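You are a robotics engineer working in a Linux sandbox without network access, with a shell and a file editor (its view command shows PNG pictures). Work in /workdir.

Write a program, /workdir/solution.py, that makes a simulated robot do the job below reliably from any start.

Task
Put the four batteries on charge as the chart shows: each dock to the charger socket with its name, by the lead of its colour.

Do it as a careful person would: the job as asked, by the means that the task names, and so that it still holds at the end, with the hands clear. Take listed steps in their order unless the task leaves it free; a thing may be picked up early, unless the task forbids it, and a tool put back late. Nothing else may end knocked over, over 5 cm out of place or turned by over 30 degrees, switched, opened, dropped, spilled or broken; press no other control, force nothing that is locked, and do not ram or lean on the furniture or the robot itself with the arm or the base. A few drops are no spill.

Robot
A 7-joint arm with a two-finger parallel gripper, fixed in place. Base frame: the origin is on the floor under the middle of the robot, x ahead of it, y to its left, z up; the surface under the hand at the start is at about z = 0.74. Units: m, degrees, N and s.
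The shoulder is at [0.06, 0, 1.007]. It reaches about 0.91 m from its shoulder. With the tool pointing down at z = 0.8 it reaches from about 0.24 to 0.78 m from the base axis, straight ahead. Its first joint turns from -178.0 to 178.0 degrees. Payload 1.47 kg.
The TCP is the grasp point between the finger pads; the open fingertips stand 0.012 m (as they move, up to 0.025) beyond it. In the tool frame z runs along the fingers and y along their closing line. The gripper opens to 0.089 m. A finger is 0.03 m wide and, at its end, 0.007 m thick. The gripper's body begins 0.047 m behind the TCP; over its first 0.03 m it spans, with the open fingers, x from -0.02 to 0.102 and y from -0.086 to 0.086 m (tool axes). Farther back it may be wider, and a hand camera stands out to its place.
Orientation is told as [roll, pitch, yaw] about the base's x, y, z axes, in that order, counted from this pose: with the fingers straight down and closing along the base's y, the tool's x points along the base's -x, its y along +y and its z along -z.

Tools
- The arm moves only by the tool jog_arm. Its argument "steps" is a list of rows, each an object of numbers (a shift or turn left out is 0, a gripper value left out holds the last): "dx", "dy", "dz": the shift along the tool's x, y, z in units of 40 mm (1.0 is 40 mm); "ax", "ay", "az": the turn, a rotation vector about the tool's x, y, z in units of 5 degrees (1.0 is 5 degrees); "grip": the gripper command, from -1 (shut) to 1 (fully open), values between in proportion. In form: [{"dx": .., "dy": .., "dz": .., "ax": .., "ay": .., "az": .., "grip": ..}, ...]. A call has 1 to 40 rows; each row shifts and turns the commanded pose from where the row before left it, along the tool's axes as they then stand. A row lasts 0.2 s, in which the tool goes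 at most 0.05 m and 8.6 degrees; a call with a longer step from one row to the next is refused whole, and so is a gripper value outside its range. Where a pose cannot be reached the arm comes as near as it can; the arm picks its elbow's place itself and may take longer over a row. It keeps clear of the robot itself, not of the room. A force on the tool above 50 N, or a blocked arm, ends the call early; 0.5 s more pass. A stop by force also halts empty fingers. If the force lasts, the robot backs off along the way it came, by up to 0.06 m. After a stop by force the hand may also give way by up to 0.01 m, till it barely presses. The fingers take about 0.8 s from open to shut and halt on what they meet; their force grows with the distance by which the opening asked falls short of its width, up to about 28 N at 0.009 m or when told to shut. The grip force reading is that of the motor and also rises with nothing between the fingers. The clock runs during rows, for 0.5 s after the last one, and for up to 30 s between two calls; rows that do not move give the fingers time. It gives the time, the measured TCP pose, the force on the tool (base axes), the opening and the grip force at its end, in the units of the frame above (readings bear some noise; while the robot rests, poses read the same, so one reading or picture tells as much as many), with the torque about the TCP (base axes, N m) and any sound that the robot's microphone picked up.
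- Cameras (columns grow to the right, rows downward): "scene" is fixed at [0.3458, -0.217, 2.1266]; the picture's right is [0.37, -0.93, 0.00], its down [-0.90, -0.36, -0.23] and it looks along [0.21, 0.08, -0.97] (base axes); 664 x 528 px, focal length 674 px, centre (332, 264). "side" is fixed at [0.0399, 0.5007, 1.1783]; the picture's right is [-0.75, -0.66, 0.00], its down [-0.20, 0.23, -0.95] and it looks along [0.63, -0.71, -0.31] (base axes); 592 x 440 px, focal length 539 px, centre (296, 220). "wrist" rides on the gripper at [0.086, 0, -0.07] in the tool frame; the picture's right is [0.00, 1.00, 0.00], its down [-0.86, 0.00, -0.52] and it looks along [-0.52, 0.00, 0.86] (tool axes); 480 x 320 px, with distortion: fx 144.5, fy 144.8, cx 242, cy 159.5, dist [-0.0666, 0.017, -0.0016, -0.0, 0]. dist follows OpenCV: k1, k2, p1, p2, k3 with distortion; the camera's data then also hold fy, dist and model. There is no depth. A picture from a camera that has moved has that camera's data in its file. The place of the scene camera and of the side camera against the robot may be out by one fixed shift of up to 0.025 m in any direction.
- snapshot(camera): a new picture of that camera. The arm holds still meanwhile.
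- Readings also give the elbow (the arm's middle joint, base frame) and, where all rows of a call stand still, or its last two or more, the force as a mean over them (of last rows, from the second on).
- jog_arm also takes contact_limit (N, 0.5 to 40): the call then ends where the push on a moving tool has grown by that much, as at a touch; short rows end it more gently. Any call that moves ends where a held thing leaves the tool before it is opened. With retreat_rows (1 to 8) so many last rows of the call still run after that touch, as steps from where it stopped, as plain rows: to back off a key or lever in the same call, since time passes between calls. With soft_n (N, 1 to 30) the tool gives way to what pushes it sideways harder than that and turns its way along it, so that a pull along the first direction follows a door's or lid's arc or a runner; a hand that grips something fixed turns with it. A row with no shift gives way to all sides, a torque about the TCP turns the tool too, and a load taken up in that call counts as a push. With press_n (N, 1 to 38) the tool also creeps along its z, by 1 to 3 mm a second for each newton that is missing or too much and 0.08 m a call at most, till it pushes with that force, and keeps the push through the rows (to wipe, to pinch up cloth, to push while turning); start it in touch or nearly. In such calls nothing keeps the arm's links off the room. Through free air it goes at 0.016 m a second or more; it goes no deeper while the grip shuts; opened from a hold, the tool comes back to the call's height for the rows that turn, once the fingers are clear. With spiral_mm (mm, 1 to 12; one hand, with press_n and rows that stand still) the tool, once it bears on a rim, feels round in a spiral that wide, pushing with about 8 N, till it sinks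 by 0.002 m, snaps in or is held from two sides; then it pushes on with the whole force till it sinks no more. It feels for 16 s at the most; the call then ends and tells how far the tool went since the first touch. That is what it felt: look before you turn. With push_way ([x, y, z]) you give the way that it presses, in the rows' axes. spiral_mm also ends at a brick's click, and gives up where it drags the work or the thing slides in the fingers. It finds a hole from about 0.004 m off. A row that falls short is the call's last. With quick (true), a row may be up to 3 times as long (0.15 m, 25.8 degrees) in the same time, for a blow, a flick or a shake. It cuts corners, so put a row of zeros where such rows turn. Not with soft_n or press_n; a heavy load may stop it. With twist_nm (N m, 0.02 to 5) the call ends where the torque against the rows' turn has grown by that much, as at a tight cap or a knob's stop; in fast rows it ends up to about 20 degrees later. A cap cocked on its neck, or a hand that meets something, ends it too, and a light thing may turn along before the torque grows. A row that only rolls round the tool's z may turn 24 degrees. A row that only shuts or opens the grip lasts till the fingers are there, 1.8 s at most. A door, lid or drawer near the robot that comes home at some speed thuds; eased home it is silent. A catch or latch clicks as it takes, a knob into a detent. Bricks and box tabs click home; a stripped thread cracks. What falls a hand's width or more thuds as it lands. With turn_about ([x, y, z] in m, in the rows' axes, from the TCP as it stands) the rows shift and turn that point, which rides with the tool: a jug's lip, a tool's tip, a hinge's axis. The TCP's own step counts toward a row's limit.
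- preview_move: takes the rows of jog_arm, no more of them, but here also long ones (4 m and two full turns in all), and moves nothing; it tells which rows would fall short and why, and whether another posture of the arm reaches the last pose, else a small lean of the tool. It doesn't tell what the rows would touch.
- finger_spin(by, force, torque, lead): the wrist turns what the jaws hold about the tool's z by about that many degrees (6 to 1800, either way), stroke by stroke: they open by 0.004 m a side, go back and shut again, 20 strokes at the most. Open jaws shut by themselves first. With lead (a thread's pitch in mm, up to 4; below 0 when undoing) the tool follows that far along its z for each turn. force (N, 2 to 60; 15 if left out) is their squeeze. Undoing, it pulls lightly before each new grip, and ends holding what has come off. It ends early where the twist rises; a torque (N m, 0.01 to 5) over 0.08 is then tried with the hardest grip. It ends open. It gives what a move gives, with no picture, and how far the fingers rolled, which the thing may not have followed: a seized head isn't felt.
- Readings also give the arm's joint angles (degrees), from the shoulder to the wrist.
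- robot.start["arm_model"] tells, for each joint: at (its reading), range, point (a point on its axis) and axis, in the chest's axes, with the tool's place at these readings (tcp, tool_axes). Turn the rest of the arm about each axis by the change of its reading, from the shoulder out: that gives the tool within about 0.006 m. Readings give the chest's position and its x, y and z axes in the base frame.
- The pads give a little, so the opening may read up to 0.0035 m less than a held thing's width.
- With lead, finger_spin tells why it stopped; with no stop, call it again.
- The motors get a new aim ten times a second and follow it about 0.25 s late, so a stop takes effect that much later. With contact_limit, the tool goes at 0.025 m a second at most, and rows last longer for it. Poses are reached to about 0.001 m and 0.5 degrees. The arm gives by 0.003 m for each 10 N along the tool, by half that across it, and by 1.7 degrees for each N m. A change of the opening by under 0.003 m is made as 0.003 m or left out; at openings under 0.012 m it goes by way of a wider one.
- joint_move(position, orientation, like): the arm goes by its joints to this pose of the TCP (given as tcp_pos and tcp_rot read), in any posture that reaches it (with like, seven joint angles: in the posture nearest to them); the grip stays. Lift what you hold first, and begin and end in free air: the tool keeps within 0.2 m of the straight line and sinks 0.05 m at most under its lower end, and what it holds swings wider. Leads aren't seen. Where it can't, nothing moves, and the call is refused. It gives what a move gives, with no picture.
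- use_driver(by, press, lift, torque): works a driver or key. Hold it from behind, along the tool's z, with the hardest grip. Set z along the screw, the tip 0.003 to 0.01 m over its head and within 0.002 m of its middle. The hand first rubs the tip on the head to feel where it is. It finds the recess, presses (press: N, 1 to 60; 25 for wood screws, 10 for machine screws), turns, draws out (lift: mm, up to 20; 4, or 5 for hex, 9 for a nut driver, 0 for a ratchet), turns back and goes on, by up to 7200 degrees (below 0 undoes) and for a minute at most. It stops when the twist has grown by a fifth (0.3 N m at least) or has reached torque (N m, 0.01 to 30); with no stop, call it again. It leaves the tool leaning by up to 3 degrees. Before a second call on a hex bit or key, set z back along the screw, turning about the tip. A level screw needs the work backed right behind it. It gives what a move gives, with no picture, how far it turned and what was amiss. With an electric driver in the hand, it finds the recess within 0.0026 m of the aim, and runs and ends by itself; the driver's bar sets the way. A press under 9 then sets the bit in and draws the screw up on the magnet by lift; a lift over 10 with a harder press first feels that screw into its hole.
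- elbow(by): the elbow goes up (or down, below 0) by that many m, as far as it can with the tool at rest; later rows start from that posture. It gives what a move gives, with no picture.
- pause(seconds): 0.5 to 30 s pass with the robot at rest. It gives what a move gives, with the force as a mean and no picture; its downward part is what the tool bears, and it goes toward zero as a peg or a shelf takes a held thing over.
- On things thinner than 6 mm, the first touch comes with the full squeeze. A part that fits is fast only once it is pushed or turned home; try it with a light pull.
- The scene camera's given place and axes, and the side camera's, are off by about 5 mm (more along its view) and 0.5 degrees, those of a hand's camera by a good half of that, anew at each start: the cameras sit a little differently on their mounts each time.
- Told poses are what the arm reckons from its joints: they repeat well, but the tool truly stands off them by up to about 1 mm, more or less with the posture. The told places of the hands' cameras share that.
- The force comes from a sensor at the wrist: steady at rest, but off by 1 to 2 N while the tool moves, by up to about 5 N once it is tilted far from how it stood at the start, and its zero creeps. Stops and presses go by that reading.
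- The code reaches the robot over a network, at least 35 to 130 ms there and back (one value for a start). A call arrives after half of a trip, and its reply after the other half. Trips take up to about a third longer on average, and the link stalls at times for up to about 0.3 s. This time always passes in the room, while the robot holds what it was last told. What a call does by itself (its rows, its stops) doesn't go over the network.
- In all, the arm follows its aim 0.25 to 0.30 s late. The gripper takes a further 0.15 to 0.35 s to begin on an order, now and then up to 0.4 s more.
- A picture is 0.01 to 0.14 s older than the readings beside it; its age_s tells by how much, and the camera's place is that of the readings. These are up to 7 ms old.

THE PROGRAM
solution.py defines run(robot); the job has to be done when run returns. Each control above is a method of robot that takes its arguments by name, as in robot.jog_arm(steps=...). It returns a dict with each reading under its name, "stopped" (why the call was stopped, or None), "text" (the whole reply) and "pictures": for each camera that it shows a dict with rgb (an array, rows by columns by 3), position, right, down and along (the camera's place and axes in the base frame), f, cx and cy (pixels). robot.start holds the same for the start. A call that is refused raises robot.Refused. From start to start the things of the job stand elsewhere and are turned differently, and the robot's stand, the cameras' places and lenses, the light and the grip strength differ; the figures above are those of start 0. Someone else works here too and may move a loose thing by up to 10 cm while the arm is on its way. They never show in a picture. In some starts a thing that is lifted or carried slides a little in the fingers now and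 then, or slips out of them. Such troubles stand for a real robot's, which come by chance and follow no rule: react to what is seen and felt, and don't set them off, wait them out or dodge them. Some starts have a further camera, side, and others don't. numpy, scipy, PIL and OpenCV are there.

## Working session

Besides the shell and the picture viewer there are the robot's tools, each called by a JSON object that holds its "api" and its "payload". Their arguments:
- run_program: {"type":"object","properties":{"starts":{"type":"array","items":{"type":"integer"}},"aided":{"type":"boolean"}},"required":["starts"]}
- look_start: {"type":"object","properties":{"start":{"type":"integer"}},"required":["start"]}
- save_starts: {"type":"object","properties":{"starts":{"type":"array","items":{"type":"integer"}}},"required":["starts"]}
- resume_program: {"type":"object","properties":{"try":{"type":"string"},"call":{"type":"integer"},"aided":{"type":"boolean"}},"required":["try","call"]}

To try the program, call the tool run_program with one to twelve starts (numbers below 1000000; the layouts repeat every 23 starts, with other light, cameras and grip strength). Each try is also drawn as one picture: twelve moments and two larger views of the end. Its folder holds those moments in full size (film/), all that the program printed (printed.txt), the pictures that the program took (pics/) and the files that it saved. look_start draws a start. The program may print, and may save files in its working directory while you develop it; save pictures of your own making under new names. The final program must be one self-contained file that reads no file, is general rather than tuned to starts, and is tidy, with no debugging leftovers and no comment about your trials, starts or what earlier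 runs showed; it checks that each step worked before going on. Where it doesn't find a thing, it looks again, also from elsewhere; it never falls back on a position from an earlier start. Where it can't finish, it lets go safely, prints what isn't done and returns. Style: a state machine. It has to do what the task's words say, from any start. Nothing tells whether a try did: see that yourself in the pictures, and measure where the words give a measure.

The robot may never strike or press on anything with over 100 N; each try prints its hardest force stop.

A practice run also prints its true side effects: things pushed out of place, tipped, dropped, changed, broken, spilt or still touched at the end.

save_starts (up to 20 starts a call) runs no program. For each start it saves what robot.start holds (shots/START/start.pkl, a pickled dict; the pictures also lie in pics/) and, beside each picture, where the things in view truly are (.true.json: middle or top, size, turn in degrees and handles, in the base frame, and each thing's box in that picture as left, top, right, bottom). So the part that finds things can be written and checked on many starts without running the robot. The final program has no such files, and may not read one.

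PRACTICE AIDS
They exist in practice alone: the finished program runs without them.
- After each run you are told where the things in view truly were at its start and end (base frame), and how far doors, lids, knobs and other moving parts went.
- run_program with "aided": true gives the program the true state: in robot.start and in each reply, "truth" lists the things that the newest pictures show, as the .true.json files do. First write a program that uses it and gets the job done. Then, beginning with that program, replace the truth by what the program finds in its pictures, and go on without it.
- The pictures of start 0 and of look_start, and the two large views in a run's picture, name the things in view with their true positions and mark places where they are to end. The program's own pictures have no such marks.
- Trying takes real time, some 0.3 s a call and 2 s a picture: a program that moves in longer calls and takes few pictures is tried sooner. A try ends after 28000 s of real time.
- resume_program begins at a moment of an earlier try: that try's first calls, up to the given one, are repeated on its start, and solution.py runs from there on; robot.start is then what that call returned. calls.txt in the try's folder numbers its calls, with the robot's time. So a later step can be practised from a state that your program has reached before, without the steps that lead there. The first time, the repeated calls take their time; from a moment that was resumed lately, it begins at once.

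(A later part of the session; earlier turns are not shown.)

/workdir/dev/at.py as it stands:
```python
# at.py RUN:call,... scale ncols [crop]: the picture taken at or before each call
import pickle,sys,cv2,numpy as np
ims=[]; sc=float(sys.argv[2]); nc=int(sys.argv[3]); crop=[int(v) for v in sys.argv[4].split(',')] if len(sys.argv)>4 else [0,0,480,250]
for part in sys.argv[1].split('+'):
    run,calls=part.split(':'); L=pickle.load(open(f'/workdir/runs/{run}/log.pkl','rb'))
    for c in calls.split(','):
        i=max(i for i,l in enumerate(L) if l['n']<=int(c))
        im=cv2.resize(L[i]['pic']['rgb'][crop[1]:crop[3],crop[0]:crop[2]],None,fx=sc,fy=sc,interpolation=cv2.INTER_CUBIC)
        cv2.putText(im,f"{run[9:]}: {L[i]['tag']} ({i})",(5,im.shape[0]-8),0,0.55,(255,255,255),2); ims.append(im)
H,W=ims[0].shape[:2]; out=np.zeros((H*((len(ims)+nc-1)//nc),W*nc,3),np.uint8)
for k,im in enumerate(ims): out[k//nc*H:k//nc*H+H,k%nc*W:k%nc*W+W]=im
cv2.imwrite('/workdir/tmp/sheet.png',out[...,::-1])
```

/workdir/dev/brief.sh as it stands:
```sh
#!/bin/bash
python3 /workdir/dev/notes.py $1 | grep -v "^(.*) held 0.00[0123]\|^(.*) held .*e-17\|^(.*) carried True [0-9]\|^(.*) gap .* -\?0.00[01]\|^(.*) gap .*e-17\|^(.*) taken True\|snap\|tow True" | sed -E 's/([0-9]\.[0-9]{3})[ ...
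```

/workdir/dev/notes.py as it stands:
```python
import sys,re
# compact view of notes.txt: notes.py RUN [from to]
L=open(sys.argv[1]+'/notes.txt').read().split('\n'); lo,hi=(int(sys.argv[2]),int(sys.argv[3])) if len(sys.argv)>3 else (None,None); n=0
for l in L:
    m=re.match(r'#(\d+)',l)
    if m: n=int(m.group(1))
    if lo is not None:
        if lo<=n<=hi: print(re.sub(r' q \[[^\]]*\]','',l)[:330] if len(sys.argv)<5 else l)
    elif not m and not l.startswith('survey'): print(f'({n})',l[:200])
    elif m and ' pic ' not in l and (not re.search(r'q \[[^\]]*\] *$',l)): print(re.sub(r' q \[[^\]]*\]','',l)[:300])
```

```bash
cd /workdir && python3 dev/notes.py runs/017_start17 255 346 | cut -c1-220
```

```text
#255 pic 64 look<look<survey
survey 3 {red:[[-0.2225 0.1114 13.36 0.9881 -108] [-0.2297 0.2047 10.02 0.8395 72]] green:[[-0.1867 -0.004715 89.21 1.012 42]]}
touch {}
#256 move t500 [0.4782 -0.092 0.8253] [0.1 8.7 -179.8] F [-0.1 0.2 0.2] w 0.03 0.2 
#257 pic 65 look<look<approach
approach green -0.06 [-0.1865 -0.004023] winding 89.2 0.9988 [0 0.028]
#258 jaws t502 [0.4781 -0.0921 0.8252] [0.1 8.7 -179.8] F [0 0.2 -0.1] w 0.0267 0 
#259 move t506 [0.531 -0.1061 0.7953] [0.3 20.2 -90.8] F [0.7 0.6 0.1] w 0.0267 0.1 
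#260 move t508 [0.5295 -0.1047 0.7697] [-0.1 19.8 -90.4] F [0.1 0.7 0.1] w 0.0267 0.2 stopped in row 1: the force on the tool changed by as much as was asked; the commanded pose now lies on the row's line, as far along a
#261 jaws t510 [0.5295 -0.1047 0.7698] [-0.1 19.8 -90.4] F [0.4 0.7 0.2] w 0.0132 27.5 
#262 pic 66 look<look<held_shift
held 0.0042 0.0132
#263 move t520 [0.6708 -0.1484 0.801] [-0.2 20.1 -180] F [0.1 0.3 -0.3] w 0.0132 27.8 
#264 pic 67 look<look<held_shift
carried True 0.0012 0.0132
#265 move t527 [0.5226 -0.1906 0.8252] [-0.1 19.9 -109.8] F [0.2 0.8 -0.2] w 0.0132 27.3 
#266 move t530 [0.5227 -0.1901 0.7698] [0 19.9 -109.3] F [0.7 0.8 0.9] w 0.0132 28.2 
put down green
#267 jaws t532 [0.5226 -0.1902 0.7699] [0 19.9 -109.3] F [-0.1 0.3 0.3] w 0.0227 0 
#268 move t533 [0.518 -0.2024 0.8069] [0 19.9 -109.3] F [0.2 0.3 0.1] w 0.0227 0 
#269 jaws t534 [0.5182 -0.2027 0.8072] [0 19.9 -109.3] F [0 0.5 -0.1] w 0.03 0.1 
#270 move t538 [0.5266 -0.0884 0.9102] [0 17 179.9] F [-0.2 0.2 -0.1] w 0.03 0 
#271 pic 68 look<look<survey
#272 move t541 [0.4565 -0.0085 0.8907] [0 0 -179.8] F [0 0.2 0.2] w 0.03 0 
#273 pic 69 look<look<survey
#274 move t544 [0.4563 -0.1692 0.8894] [-0.1 0 -179.9] F [-0.1 0.4 0] w 0.03 0.1 
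#275 pic 70 look<look<survey
survey 3 {red:[[-0.2225 0.1115 14.88 0.9798 -108] [-0.2299 0.2049 10.27 0.8322 66]] green:[[-0.1893 -0.09033 71.71 1.047 90]]}
touch {}
#276 move t546 [0.4767 -0.178 0.8261] [-0.1 8.5 179.9] F [-0.2 0 0.2] w 0.03 0.1 
#277 pic 71 look<look<approach
approach green -0.06 [-0.1892 -0.08988] winding 71.69 1.004 [0.00348 0.028]
#278 jaws t549 [0.4765 -0.1785 0.8257] [-0.1 8.5 179.8] F [-0.3 0.3 0.2] w 0.0267 0.1 
#279 move t553 [0.5238 -0.1898 0.7942] [-0.1 19.8 -108.3] F [0.2 0.8 0.1] w 0.0267 0 
#280 move t555 [0.5232 -0.1904 0.7697] [0.2 20.2 -107.8] F [0.5 0.7 0.3] w 0.0267 0.1 stopped in row 1: the force on the tool changed by as much as was asked; the commanded pose now lies on the row's line, as far along a
#281 jaws t556 [0.5231 -0.1905 0.7699] [0.1 20.2 -107.8] F [0.2 0.6 0.6] w 0.0132 28.9 
#282 pic 72 look<look<held_shift
held 0.0036 0.0132
#283 move t567 [0.671 -0.1483 0.8013] [0.1 19.9 179.9] F [-0.4 0.4 0.1] w 0.0132 28.1 
#284 pic 73 look<look<held_shift
carried True 0.0008 0.0132
#285 move t573 [0.5705 -0.2002 0.8249] [-0.2 20.1 -118.3] F [0.3 0.9 -0.5] w 0.0132 28.1 
#286 move t576 [0.5702 -0.2009 0.7699] [0.2 20.1 -118.2] F [0 0.5 0.8] w 0.0127 27.7 
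put down green
#287 jaws t577 [0.5702 -0.2009 0.7698] [0.2 20.1 -118.2] F [-0.1 0.8 0.2] w 0.0227 0 
#288 move t578 [0.5638 -0.2117 0.807] [0.2 20.1 -118.2] F [0 0.7 -0.3] w 0.0227 0.1 
#289 jaws t580 [0.5647 -0.2125 0.8072] [0.2 20.1 -118.2] F [0.2 0.7 -0.1] w 0.03 0.1 
#290 move t584 [0.5252 -0.0884 0.91] [-0.2 17.1 -180] F [0 0.3 -0.1] w 0.03 0.1 
#291 pic 74 look<look<survey
#292 move t586 [0.4569 -0.0084 0.8907] [0.3 -0.2 -179.9] F [-0.2 0.4 -0.3] w 0.03 0 
#293 pic 75 look<look<survey
#294 move t589 [0.4567 -0.169 0.8898] [-0.3 0 -179.9] F [-0.2 0.6 -0.2] w 0.03 0.1 
#295 pic 76 look<look<survey
survey 3 {red:[[-0.2228 0.1112 14.12 0.984 -108] [-0.23 0.2047 11.02 0.8414 78]] green:[[-0.1394 -0.1018 60.57 1.037 90]]}
touch {}
#296 move t592 [0.5166 -0.1899 0.8251] [0.1 16.7 -179.6] F [-0.1 0.2 0.2] w 0.03 0.1 
#297 pic 77 look<look<approach
approach green -0.06 [-0.1389 -0.1009] winding 62.06 1.063 [0.3343 0.028]
#298 jaws t594 [0.5164 -0.1895 0.825] [0.1 16.7 -179.6] F [-0.2 0.5 0.1] w 0.0267 0 
#299 move t598 [0.5722 -0.2002 0.7949] [0.1 19.9 -117.9] F [0.3 0.7 0.4] w 0.0267 0.1 
#300 move t600 [0.5719 -0.2012 0.7697] [0.1 19.9 -118] F [0 0.7 1.4] w 0.0273 0.2 
#301 jaws t601 [0.5719 -0.2013 0.7698] [0.1 19.9 -118] F [0.4 0.5 0.4] w 0.0127 27.6 
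#302 pic 78 look<look<held_shift
held 0.0028 0.0127
#303 move t610 [0.6696 -0.1469 0.8012] [-0.3 20 -179.6] F [0.1 0.4 0.3] w 0.0132 28 
#304 pic 79 look<look<held_shift
carried True 2.949e-17 0.0132
#305 move t617 [0.5216 -0.1911 0.8256] [-0.2 19.9 -109.8] F [0.1 0.9 -0.1] w 0.0132 27.7 
#306 move t620 [0.5221 -0.1913 0.7697] [-0.2 19.9 -109.8] F [0.2 0.5 0.9] w 0.0132 27.6 
put down green
#307 jaws t622 [0.522 -0.1912 0.7697] [-0.2 19.9 -109.8] F [0.2 0.6 0.5] w 0.0227 0.1 
#308 move t622 [0.5174 -0.2042 0.807] [-0.1 19.9 -109.9] F [0.3 0.6 -0.1] w 0.0227 0.1 
#309 jaws t624 [0.5174 -0.2042 0.8069] [-0.2 19.9 -109.9] F [0.4 0.9 -0.1] w 0.03 0 
#310 move t628 [0.5258 -0.0877 0.91] [0.2 17.2 -179.7] F [-0.4 0.2 0] w 0.03 0 
#311 pic 80 look<look<survey
#312 move t631 [0.4553 -0.0081 0.8909] [0.3 0 -179.8] F [0 -0.1 -0.2] w 0.03 0 
#313 pic 81 look<look<survey
#314 move t634 [0.4573 -0.1695 0.8892] [-0.4 -0.2 -179.8] F [0.2 0.7 -0.1] w 0.03 0.1 
#315 pic 82 look<look<survey
survey 3 {red:[[-0.2228 0.1113 13.99 0.9781 -114] [-0.2298 0.2046 10.12 0.8365 78]] green:[[-0.1896 -0.09102 71.16 1.046 90]]}
touch {}
#316 move t636 [0.4772 -0.1789 0.8253] [-0.1 8.7 -179.8] F [-0.2 0.1 -0.1] w 0.03 0 
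#317 pic 83 look<look<approach
approach green -0.06 [-0.189 -0.09044] winding 71.14 1.004 [0 0.028]
#318 jaws t638 [0.4771 -0.1788 0.8254] [-0.1 8.7 -179.8] F [-0.3 0.4 -0.2] w 0.0267 0.2 
#319 move t642 [0.5235 -0.1916 0.7943] [0.1 19.7 -108.8] F [0.3 0.5 -0.1] w 0.0267 0.1 
#320 move t644 [0.5232 -0.1906 0.7697] [-0.2 20 -108.9] F [0 0.7 0.8] w 0.0267 0 
#321 jaws t646 [0.5232 -0.1906 0.7698] [-0.1 20 -108.9] F [0.3 0.5 0.5] w 0.0127 28.1 
#322 pic 84 look<look<held_shift
held 0.0038 0.0127
#323 move t656 [0.6712 -0.1479 0.8009] [-0.2 20.1 -180] F [0 0.2 0] w 0.0127 27.8 
#324 pic 85 look<look<held_shift
carried True 0.0002 0.0127
#325 move t662 [0.5705 -0.1995 0.8253] [-0.3 19.9 -118.5] F [0.1 0.6 -0.1] w 0.0132 27.8 
#326 move t665 [0.5712 -0.1999 0.7711] [0.1 19.9 -118.3] F [0.1 0.6 0.6] w 0.0132 27.9 stopped in row 2: the force on the tool changed by as much as was asked; the commanded pose now lies on the row's line, as far along 
put down green
#327 jaws t666 [0.5712 -0.1999 0.771] [0.1 19.9 -118.3] F [0 0.7 0.3] w 0.0227 0.1 
#328 move t667 [0.5642 -0.212 0.8082] [0.2 19.9 -118.4] F [0.2 0.5 -0.1] w 0.0227 0.1 
#329 jaws t669 [0.5645 -0.2119 0.8084] [0.2 19.9 -118.3] F [0.2 0.5 0.1] w 0.03 0 
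#330 move t673 [0.5261 -0.0885 0.9109] [0 16.8 180] F [0.2 0.3 0] w 0.03 0.1 
#331 pic 86 look<look<survey
#332 move t676 [0.456 -0.0091 0.8903] [0.1 0.2 -179.8] F [-0.1 0.2 0.2] w 0.03 0 
#333 pic 87 look<look<survey
#334 move t678 [0.4571 -0.1692 0.8895] [-0.2 -0.3 -179.8] F [-0.1 0.1 0.1] w 0.03 0 
#335 pic 88 look<look<survey
survey 3 {red:[[-0.2229 0.1113 13.72 0.974 -108] [-0.23 0.2046 9.765 0.8308 84]] green:[[-0.1388 -0.1016 60.48 1.032 90]]}
touch {}
#336 move t681 [0.517 -0.1891 0.825] [-0.1 17 179.9] F [-0.5 0 0.2] w 0.03 0 
#337 pic 89 look<look<approach
approach green -0.06 [-0.1381 -0.1007] winding 61.44 1.063 [0.004772 0.028]
#338 jaws t683 [0.5171 -0.189 0.8255] [0 17.1 179.9] F [-0.4 0.2 0.1] w 0.0267 0 
#339 move t686 [0.5728 -0.2005 0.7953] [0 20.2 -118.2] F [0.2 0.2 0.5] w 0.0267 0 
#340 move t688 [0.572 -0.2005 0.7695] [0 19.6 -118.2] F [0.2 0.6 2.1] w 0.0267 0.6 
#341 jaws t690 [0.5721 -0.2008 0.7696] [0 19.6 -118.8] F [0.1 0.3 3.1] w 0.0132 28.3 
#342 pic 90 look<look<held_shift
held 0.0028 0.0132
#343 move t698 [0.67 -0.1471 0.8003] [-0.3 20.1 -179.6] F [-0.3 0 0.2] w 0.0132 27.5 
#344 pic 91 look<look<held_shift
carried True 0.0002 0.0132
#345 move t706 [0.5222 -0.1911 0.8253] [0 19.9 -109.6] F [0.5 0.6 0] w 0.0132 28.2 
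#346 move t709 [0.5218 -0.1909 0.7696] [0.1 19.9 -109.6] F [0.2 0.7 1.2] w 0.0132 27.7 
put down green
```

```bash
cd /workdir && python3 dev/at.py 017_start17:277,282,284,297,302,304 1.6 2
```

```text
(no output)
```

View /workdir/tmp/sheet.png

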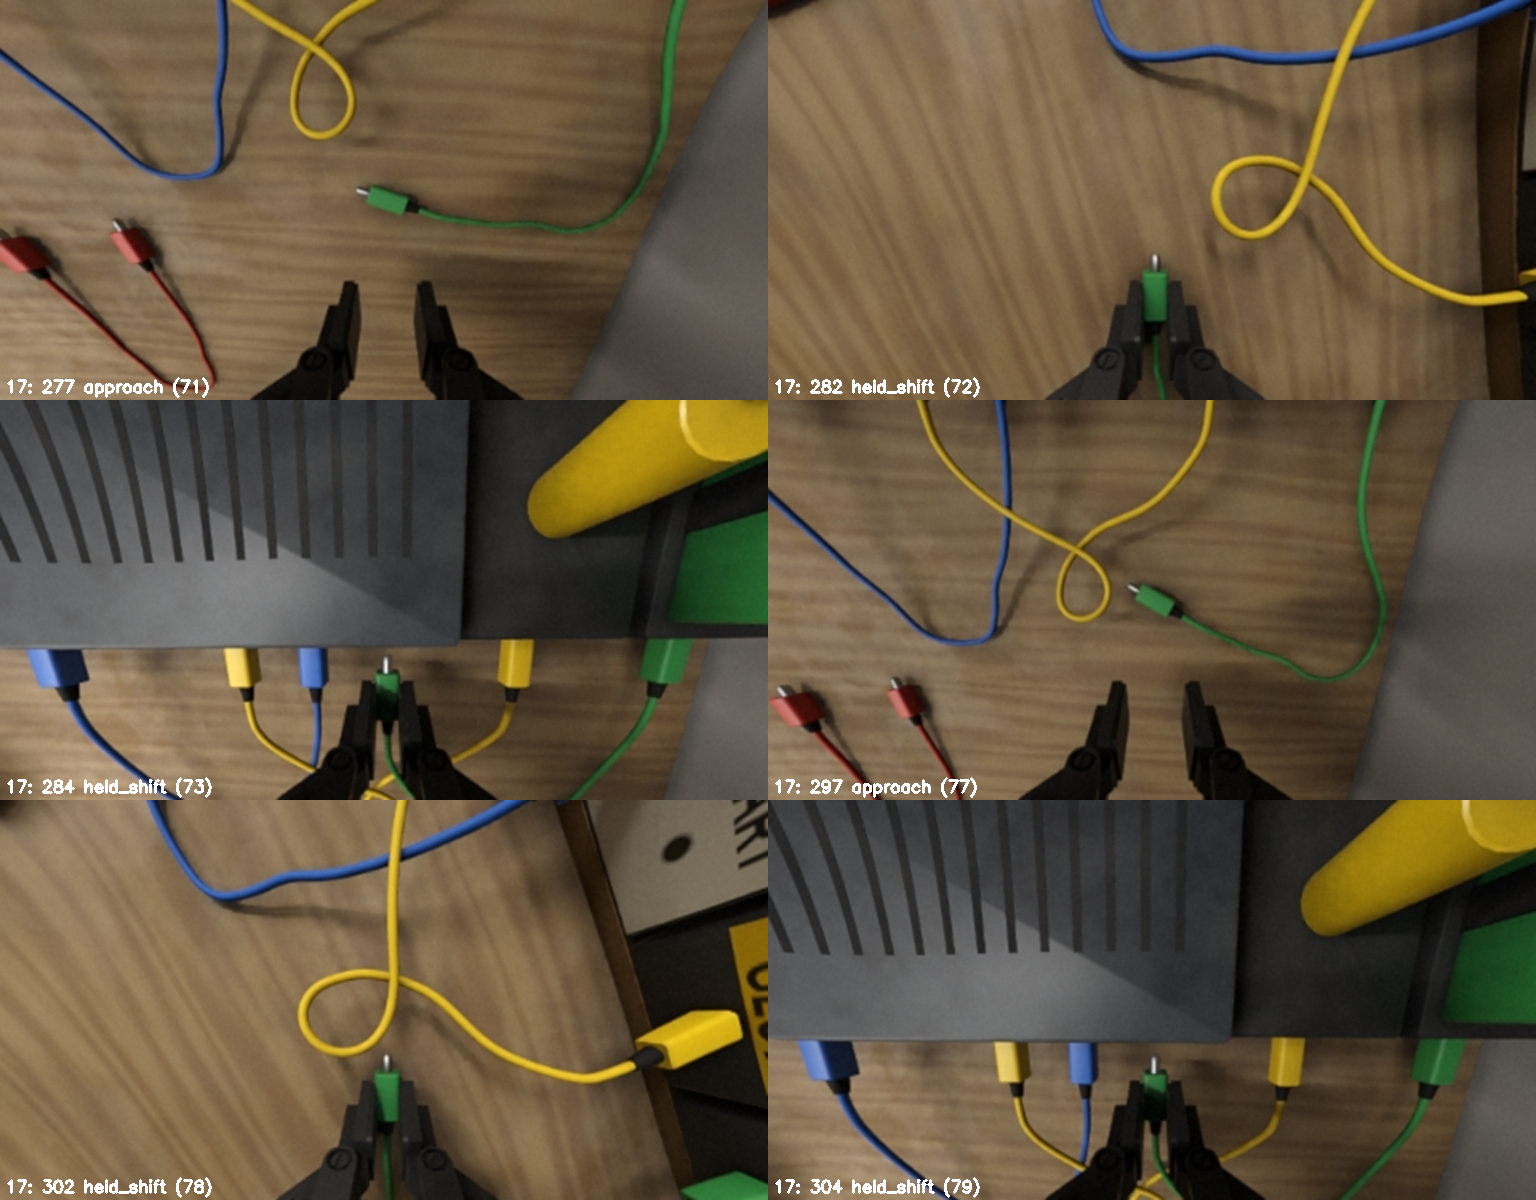

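```bash
cd /workdir && python3 dev/at.py 017_start17:282,284,302,304,46,48 6 3 202,145,282,225; cat dev/load.py; for s in 17 12 2 13; do grep -E "^(held|carried)" runs/017_start$s/notes.txt | awk '{printf "%s ", ($1=="held"? "\n" $2*1000 : $3*1000)}' | tr '\n' ';'; echo; done
```

```text
import pickle,time,sys,glob
exec(''.join(open(f'/workdir/src/{n}.py').read() for n in 'a_head b_view c_plug d_arm e_job'.split()))
np.set_printoptions(precision=3,suppress=True,linewidth=200)
def note(*a): print('   ',*a)
def load(run):
    L=pickle.load(open(f'{run}/log.pkl','rb'))
    V=[View(l['pic'],Frame(l['p'],l['R']),l['w']) for l in L]
    V[3].mount=mount=rough_mount(V[0]); st=rough_station(V[3])
    mount,st=adjust(V[:5],mount,st); wood=wood_colour(V[0],st)
    for v in V: v.mount=mount; v.wood=wood
    return L,V,st,read_station(V[:5],st)
;1.6 1.6 ;2.6 0.4 ;2.8 1.2 ;1 1.2 ;2.4 1.4 ;2 1.8 ;4.2 1.2 ;3.6 0.8 ;2.8 2.949e-14 ;3.8 0.2 ;2.8 0.2 ;2.4 2.2 ;5.2 ;5.2 ;3.8 1.6 ;2.4 1.4 ;3.8 0.4 ;2.8 0.4 ;3 0.2 ;2.8 0.6 ;3.6 0.6 ;2.6 -0.4 ;3.6 0.8 ;2.8 -0.2 ;3.8 1 
;1.2 1.4 ;0.2 0.6 ;1.6 1.8 ;-2.6 ;-0.4 2.949e-14 ;2.2 1.4 ;1.8 1.6 ;2.4 2.6 ;0.8 2.4 
;1 1.4 ;2.8 1 ;0.8 0.8 ;1.4 0.2 ;1.2 0.6 ;3 1.2 ;0 ;0 ;0 
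;0.6 1.6 ;3.2 1.6 ;0.4 1 ;1.4 1 ;0.6 1 ;4 1.2 ;3.4 1 ;3.4 1 ;3 1.2 ;1.2 1.6 ;0.2 1.2 
```

View /workdir/tmp/sheet.png

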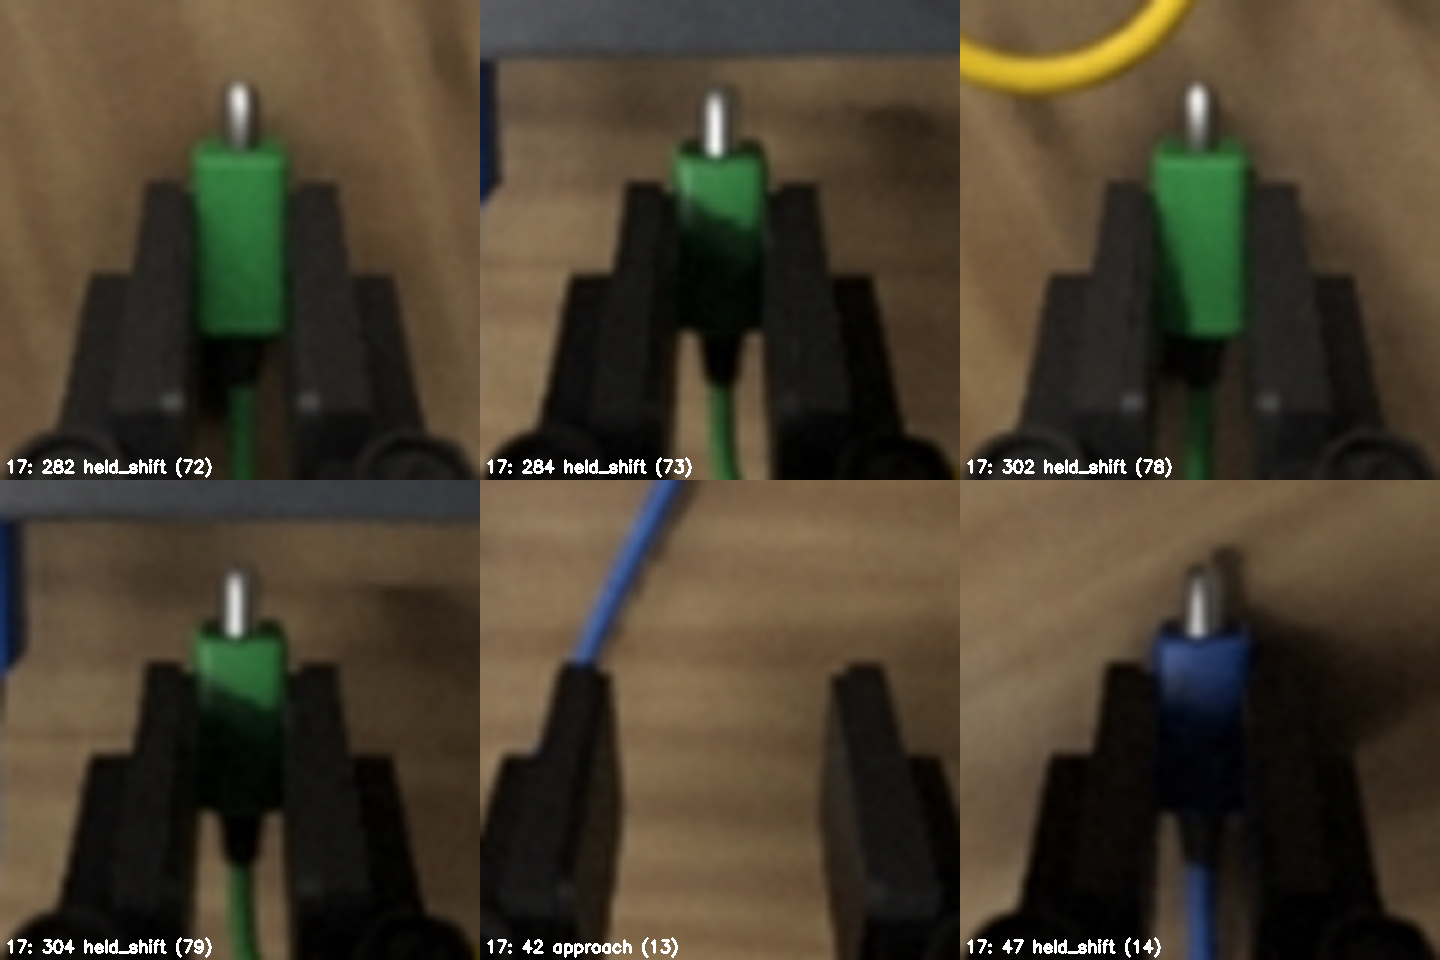

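```bash
cd /workdir && python3 dev/at.py 017_start2:17,27,35,45,53,334,340,348,386,403,437,526 1.07 3 0,0,480,320
```

```text
(no output)
```

View /workdir/tmp/sheet.png

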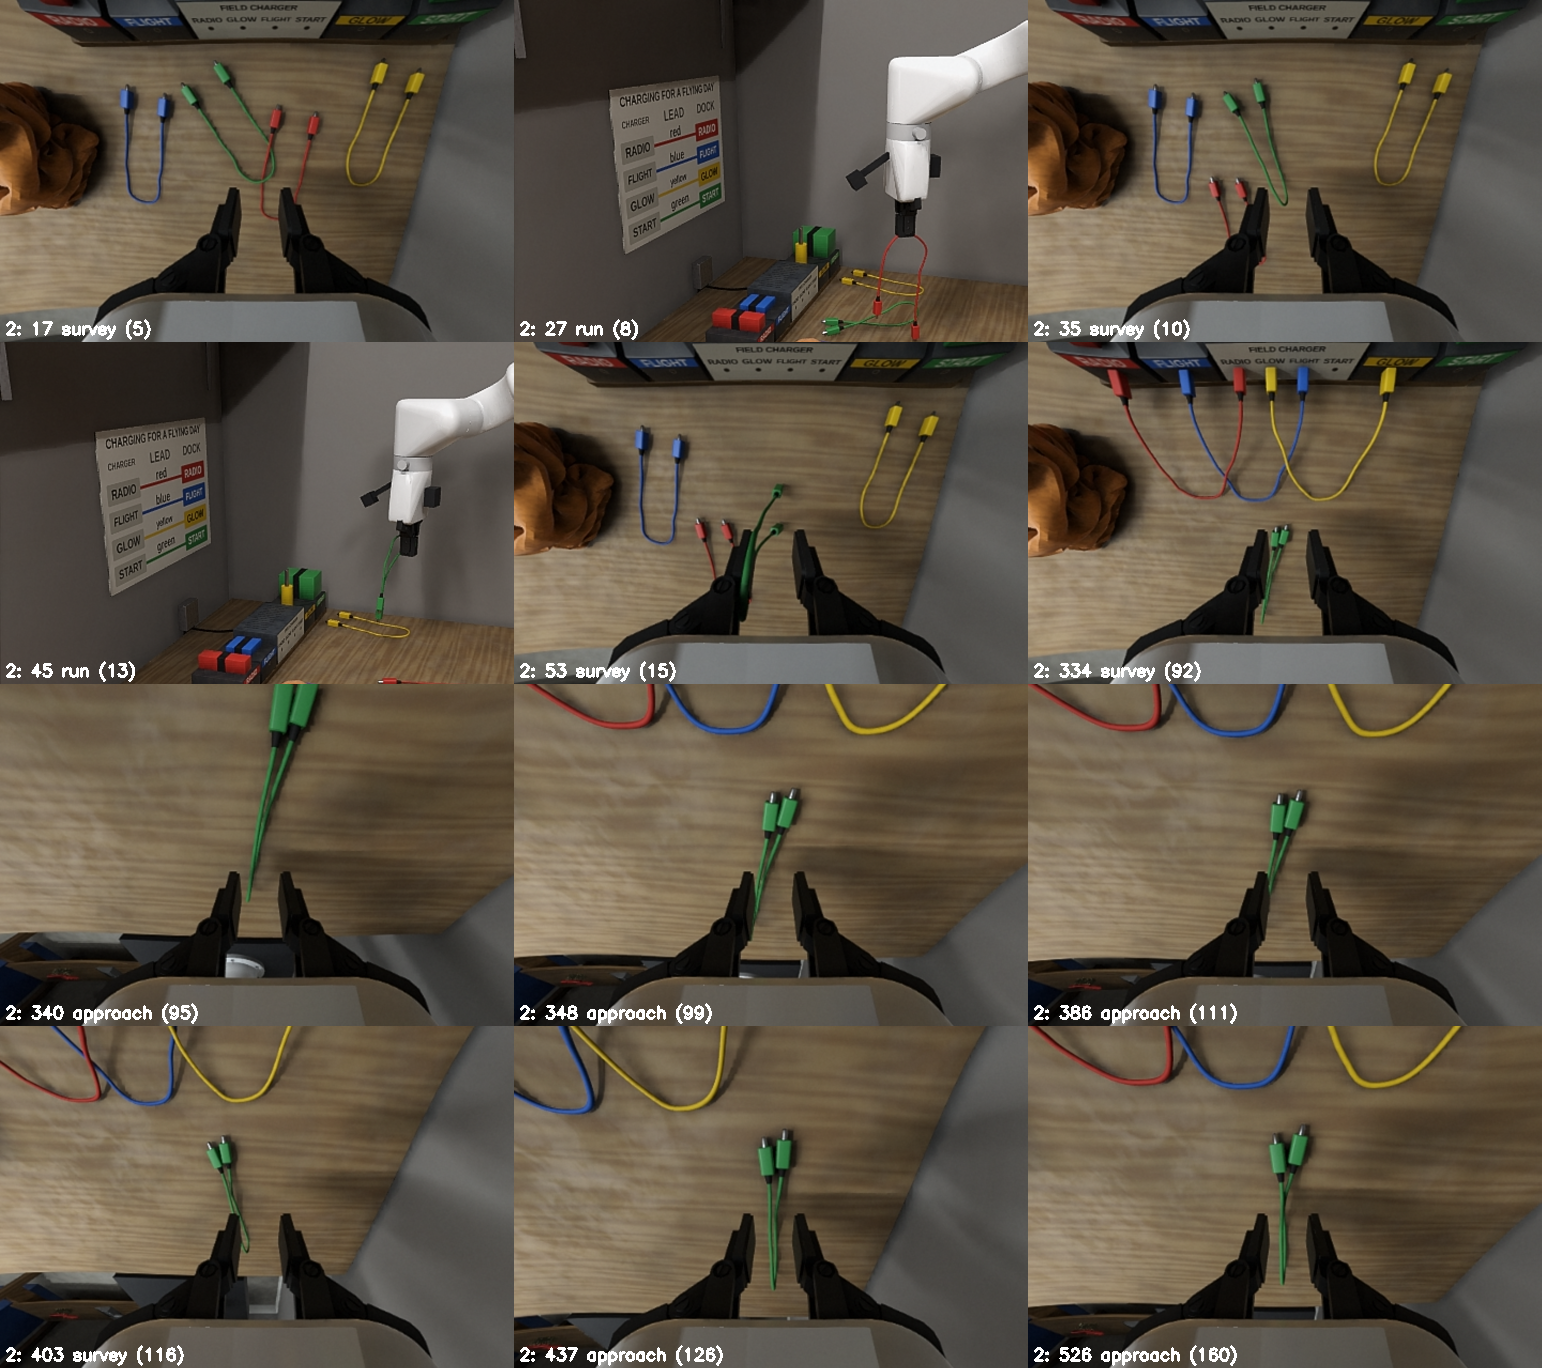

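```bash
cd /workdir && grep "^survey" runs/017_start2/notes.txt | tail -14 | cut -c1-200; dev/brief.sh runs/017_start12 150 | grep -v touch; dev/brief.sh runs/017_start13 150 | grep -v touch
```

```text
survey 3 {green:[[-0.2389 0.01764 -29.18 1.104 42] [-0.2938 0.02959 161.4 0.8412 42]]}
survey 3 {green:[[-0.2389 0.01706 -29.56 1.108 48] [-0.3323 0.03826 -8.8 0.8947 36]]}
survey 3 {green:[[-0.2388 0.01724 -27.97 1.107 42] [-0.2844 0.02607 159.7 0.9448 -54]]}
survey 3 {green:[[-0.2378 0.01313 126.5 1.107 0] [-0.2914 0.0283 162.4 1.009 42]]}
survey 3 {green:[[-0.2384 -0.02635 99.15 1.095 0] [-0.3535 -0.04964 -165.5 0.809 -78]]}
survey 3 {green:[[-0.2335 -0.03285 1.312 1.072 -6] [-0.2402 -0.02154 33.49 1.055 -36]]}
survey 3 {green:[[-0.2145 -0.1373 119.8 1.115 0] [-0.2602 -0.1377 1.502 0.806 198]]}
survey 3 {green:[[-0.2286 -0.09328 110.8 1.11 0] [-0.273 -0.09137 177.6 0.7323 -6]]}
survey 3 {green:[[-0.229 -0.09279 109.7 1.127 0] [-0.2775 -0.09048 179 0.7237 -78]]}
survey 3 {green:[[-0.2289 -0.09328 109.2 1.131 0] [-0.2723 -0.09127 177.6 0.7833 36]]}
survey 3 {green:[[-0.233 -0.03834 -7.695 1.079 0] [-0.3144 -0.04139 -1.924 0.7255 0]]}
survey 3 {green:[[-0.2251 -0.05 -9.676 1.084 24] [-0.2317 -0.0329 9.388 0.9977 -18]]}
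survey 3 {green:[[-0.2307 0.01964 -82.06 1.137 0] [-0.3598 0.02484 -3.228 0.8288 -6]]}
survey 3 {green:[[-0.2304 0.01703 114.9 1.112 0] [-0.3616 0.0244 -2.499 0.8616 0]]}
(15) station [0.716 -0.089 0.738] 0.023 {red:[0.217 0.06] blue:[0.129 -0.02] yellow:[-0.129 0.02] green:[-0.217 -0.06]}
(22) stage red for yellow True
(22) relocate red [-0.232 -0.023 0.027] 38.15 8.21 top 0.236 to [-0.373 1.617e-16 0.029] 40.26
#25 move t41 [0.482 -0.113 0.765] [0.2 0.1 -141.8] F [-0.1 0.3 0.1] w 0.021 0  1: the force on the tool changed by as much as was asked; 
(41) approach yellow 0.02 [-0.047 -0.211] winding -4.937 1.052 None
(41) relocate yellow [-0.106 -0.206 0.030] 1.087 0.617 top 0.144 to [-0.139 -0.160 0.032] 6.075
(60) approach yellow 0.02 [-0.079 -0.159] winding -1.187 1.059 [14.71 0.028]
(76) push yellow 0.02 home -1.2:-0 0.2:1 1.0:4 2.6:4 3.6:6 4.4:9 7.2:8 8.5:10 [-9.9 -0.5 1.7]
(91) approach yellow -0.129 [-0.070 -0.213] winding -61.94 1.082 [0 0.028]
(111) push yellow -0.129 home -0.8:0 0.4:3 1.2:4 1.9:6 3.1:8 3.8:12 4.6:15 R 5.7:17 R 8.0:17 R [-13.6 0.9 2.5]
(123) stage blue for green True
(123) relocate blue [-0.279 0.189 0.027] -23.51 3.239 top 0.251 to [-0.385 0.18 0.029] -17.93
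(143) approach green -0.217 [-0.059 0.187] winding -9.879 1.068 [0 0.028]
(160) push green -0.217 home -1.3:-0 -0.4:3 0.6:4 1.8:5 2.7:9 3.6:11 4.4:13 6.3:13 8.5:14 [-13.7 2.4 2]
(175) approach green -0.06 [-0.106 0.018] winding 100.3 1.096 [17.92 0.025]
(180) held -0.002 0.013
(192) approach green -0.06 [-0.117 0.013] winding 108.8 1.091 [6.467 0.028]
(197) held -0.000 0.013
(208) push green -0.06 home -1.2:-0 0.9:1 1.6:4 2.4:5 4.2:5 5.3:8 7.2:8 9.3:9 [-8.6 0 0.3]
(223) approach red 0.217 [-0.220 0.049] winding 18.46 1.009 [1.382 0.028]
(241) push red 0.217 home -1.0:1 -0.1:3 0.4:6 1.4:8 2.4:11 2.9:14 3.9:17 R 5.2:19 R [-14.7 -1.3 3.5]
(256) approach red 0.06 [-0.192 -0.005] winding -91.9 0.996 [0 0.028]
(272) push red 0.06 home -0.3:0 0.6:3 1.7:4 3.0:6 3.6:9 4.5:12 6.8:11 9.1:11 [-11.4 -0.9 2.8]
(286) approach blue -0.02 [-0.244 0.144] winding -22.25 1.025 [0 0.028]
(301) push blue -0.02 home -0.7:1 0.4:3 1.7:4 3.2:7 4.1:9 5.8:9 7.7:9 [-9.1 0.3 2]
(316) approach blue 0.129 [-0.184 0.174] winding 106.3 1.012 [21.35 0.022]
#319 move t583 [0.533 0.072 0.771] [0 19.8 -73.6] F [-0.5 -0.2 0.6] w 0.022 0.1  1: the force on the tool changed by as much as was asked; 
(331) push blue 0.129 home -0.6:-0 0.2:2 1.3:4 3.1:4 4.4:8 5.5:8 8.0:8 [-7.8 -1.2 0.5]
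(345) inspect {0.217:0.001 0.129:0.001 0.06:0.000 -0.02:0.000 0.02:0.001 -0.06:0.000 -0.129:0.000 -0.217:0.000}
(346) 
(14) station [0.714 -0.089 0.738] 0.136 {red:[0.217 0.06] blue:[0.129 -0.02] yellow:[-0.129 0.02] green:[-0.217 -0.06]}
(21) stage green for blue True
(21) relocate green [-0.246 0.076 0.027] -51.53 2.565 top 0.236 to [-0.373 0.05 0.029] -43.27
(41) approach blue -0.02 [-0.094 0.130] winding -8.25 1.069 [1.191 0.028]
(60) push blue -0.02 home -1.5:0 0.6:1 1.3:3 1.8:6 3.1:8 3.9:11 4.7:15 5.1:17 R 7.4:16 R [-12.3 1 2.7]
(74) approach blue 0.129 [-0.079 0.177] winding 54.11 1.057 [0 0.028]
(91) push blue 0.129 home -0.2:0 1.0:2 1.9:5 4.1:6 4.6:8 5.3:11 6.7:12 8.5:12 10.1:15 [-14.8 -0.8 2.8]
(103) stage yellow for red True
(103) relocate yellow [-0.311 -0.086 0.027] 42.59 4.606 top 0.236 to [-0.373 -0.17 0.029] 44.49
(122) approach red 0.217 [-0.051 -0.056] winding -10.47 1.062 [6.901 0.028]
(139) push red 0.217 home -1.5:-0 0.9:0 1.7:3 2.2:4 3.4:7 4.6:9 5.7:13 6.1:15 R [-7.3 -1.6 1.3]
(153) approach red 0.06 [-0.075 -0.023] winding -64.96 0.906 [79.79 0.019]
(153) relocate red [-0.110 0.041 0.027] -58.83 1.444 top 0.161 to [-0.14 0.091 0.029] -31.41
(173) approach red 0.06 [-0.072 0.055] winding -52.91 1.064 [0 0.028]
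(190) push red 0.06 home -1.1:0 0.4:0 1.7:3 2.6:4 4.5:5 5.4:7 6.5:10 8.1:9 9.6:11 [-10.7 0.1 1.6]
(204) approach green -0.217 [-0.218 0.006] winding -16.82 1.027 [3.278 0.028]
(224) push green -0.217 home -1.2:0 0.4:2 1.0:4 1.9:7 3.5:9 4.0:13 4.7:16 R 5.7:16 R 7.9:16 R [-13.6 4 3.1]
(238) approach green -0.06 [-0.204 0.000] winding 90.24 0.981 [0 0.028]
(243) held 0.004 0.013
(247) put down green
(258) approach green -0.06 [-0.079 -0.080] winding 37.4 1.062 [0.192 0.028]
(267) put down green
(278) approach green -0.06 [-0.118 -0.050] winding 47.9 1.056 [0 0.028]
(287) put down green
(298) approach green -0.06 [-0.078 -0.090] winding 37.82 1.064 [0 0.028]
(315) push green -0.06 home -1.1:-0 -0.0:2 0.9:4 2.3:5 3.4:5 4.4:9 5.4:12 8.1:11 9.4:12 [-12 0.1 1.9]
(329) approach yellow 0.02 [-0.198 -0.135] winding 9.575 1.019 [131.6 0.019]
(329) relocate yellow [-0.261 -0.143 0.027] 9.712 0.014 top 0.151 to [-0.283 -0.09 0.029] 2.364
(348) approach yellow 0.02 [-0.212 -0.146] winding -21.17 1.011 [1.676 0.028]
(363) push yellow 0.02 home -0.7:0 0.7:3 1.9:4 3.1:6 3.7:8 4.9:11 7.9:9 [-9.3 -0.1 2]
(377) approach yellow -0.129 [-0.112 -0.055] winding -91.39 1.067 [0 0.028]
(396) push yellow -0.129 home -0.7:0 1.1:1 2.4:3 3.6:5 3.7:8 4.8:11 5.6:14 6.3:19 R 7.2:17 R [-7.9 1 -1.7]
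(409) inspect {0.217:0.000 0.129:-0.000 0.06:-0.000 -0.02:0.000 0.02:0.000 -0.06:-0.000 -0.129:-0.000 -0.217:-2.949e-17}
(410) 
```

```bash
cd /workdir && python3 dev/notes.py runs/017_start2 39 62 | cut -c1-150;  python3 dev/at.py 017_start2:37,39,46,55,57,59 1.07 3 0,0,480,320
```

```text
#39 pic 12 look<look<survey
survey 3 {red:[[-0.2257 0.0796 17.36 1.033 -114] [-0.2246 0.1266 11.24 0.9673 78]] blue:[[-0.08953 0.1502 -13.17 0.9333 -96] [-0.07549 0.209 -9.771 0.
touch {}
stage green for yellow True
relocate green [-0.2273 0.003029 0.02669] 7.932 0.225 top 0.2368 to [-0.373 -0.08 0.02869] -14.22
#40 jaws t82 [0.456 -0.17 0.8883] [-0.2 -0.1 -179.9] F [-0.2 0 -0.2] w 0.0216 0.1 
#41 move t85 [0.4883 -0.0859 0.7916] [0 -0.1 -172] F [-0.4 0.1 0.4] w 0.0216 0.3 
#42 move t86 [0.4882 -0.0867 0.7654] [0 0 -172] F [-0.1 -0.1 0] w 0.0216 0 
#43 jaws t88 [0.4882 -0.0867 0.7654] [0 0 -172] F [0.1 0 0.1] w 0.0032 27.7 
taken True 0.0032
#44 move t100 [0.4896 -0.1713 0.9791] [-0.2 0.1 165.8] F [-0.1 0.1 0] w 0.0032 28.5 
#45 pic 13 dev_shots<relocate<run
#46 pic 14 dev_shots<relocate<run
#47 move t112 [0.343 -0.1681 0.7672] [-0.2 0.1 165.9] F [-0.2 -0.1 0.6] w 0.0032 27.6 
#48 jaws t114 [0.343 -0.1681 0.7672] [-0.2 0.1 165.9] F [-0.2 0 0.4] w 0.02 0 
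#49 move t115 [0.3433 -0.1684 0.8075] [0.2 -0.1 165.8] F [0.1 0 0.2] w 0.02 0.1 
#50 jaws t116 [0.3432 -0.1683 0.8074] [0.3 -0.2 165.8] F [0 0.1 0] w 0.03 0 
#51 move t120 [0.5255 -0.0899 0.9099] [-0.3 17.2 179.6] F [0.2 -0.2 0.1] w 0.03 0 
#52 settle t121 [0.5256 -0.0894 0.9098] [0.1 17 -179.8] F [0 -0.2 0.1] w 0.03 0.1 
#53 pic 15 look<look<survey
#54 move t124 [0.4559 -0.0096 0.8889] [0 0 179.8] F [-0.1 -0.2 0.1] w 0.03 0.1 
#55 pic 16 look<look<survey
#56 move t127 [0.4559 -0.17 0.889] [-0.1 0 179.8] F [0 0 0] w 0.03 0.1 
#57 pic 17 look<look<survey
survey 3 {red:[[-0.2257 0.08001 17.24 1.029 -114] [-0.2246 0.1269 10.52 0.9724 6]] blue:[[-0.0895 0.1503 -11.38 0.9039 -96] [-0.0754 0.2086 -12.43 0.8
touch {red:[[green yellow] [green yellow]] yellow:[[green red] []] green:[[yellow red] []]}
#58 move t132 [0.5605 0.0626 0.8244] [0 20 -179.9] F [0.1 -0.2 -0.3] w 0.03 0 
#59 pic 18 look<look<approach
approach blue -0.02 [-0.08958 0.1493] winding -12.44 1.072 [0 0.028]
#60 jaws t134 [0.5603 0.062 0.8248] [0 20 -179.9] F [0.3 -0.1 0.2] w 0.0272 0 
#61 move t136 [0.6138 0.0626 0.7938] [0 19.9 167.7] F [0 -0.4 0.2] w 0.0272 0.1 
#62 move t137 [0.6131 0.0621 0.7704] [0 19.9 167.2] F [0 -0.4 0.3] w 0.0272 0.1 
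```

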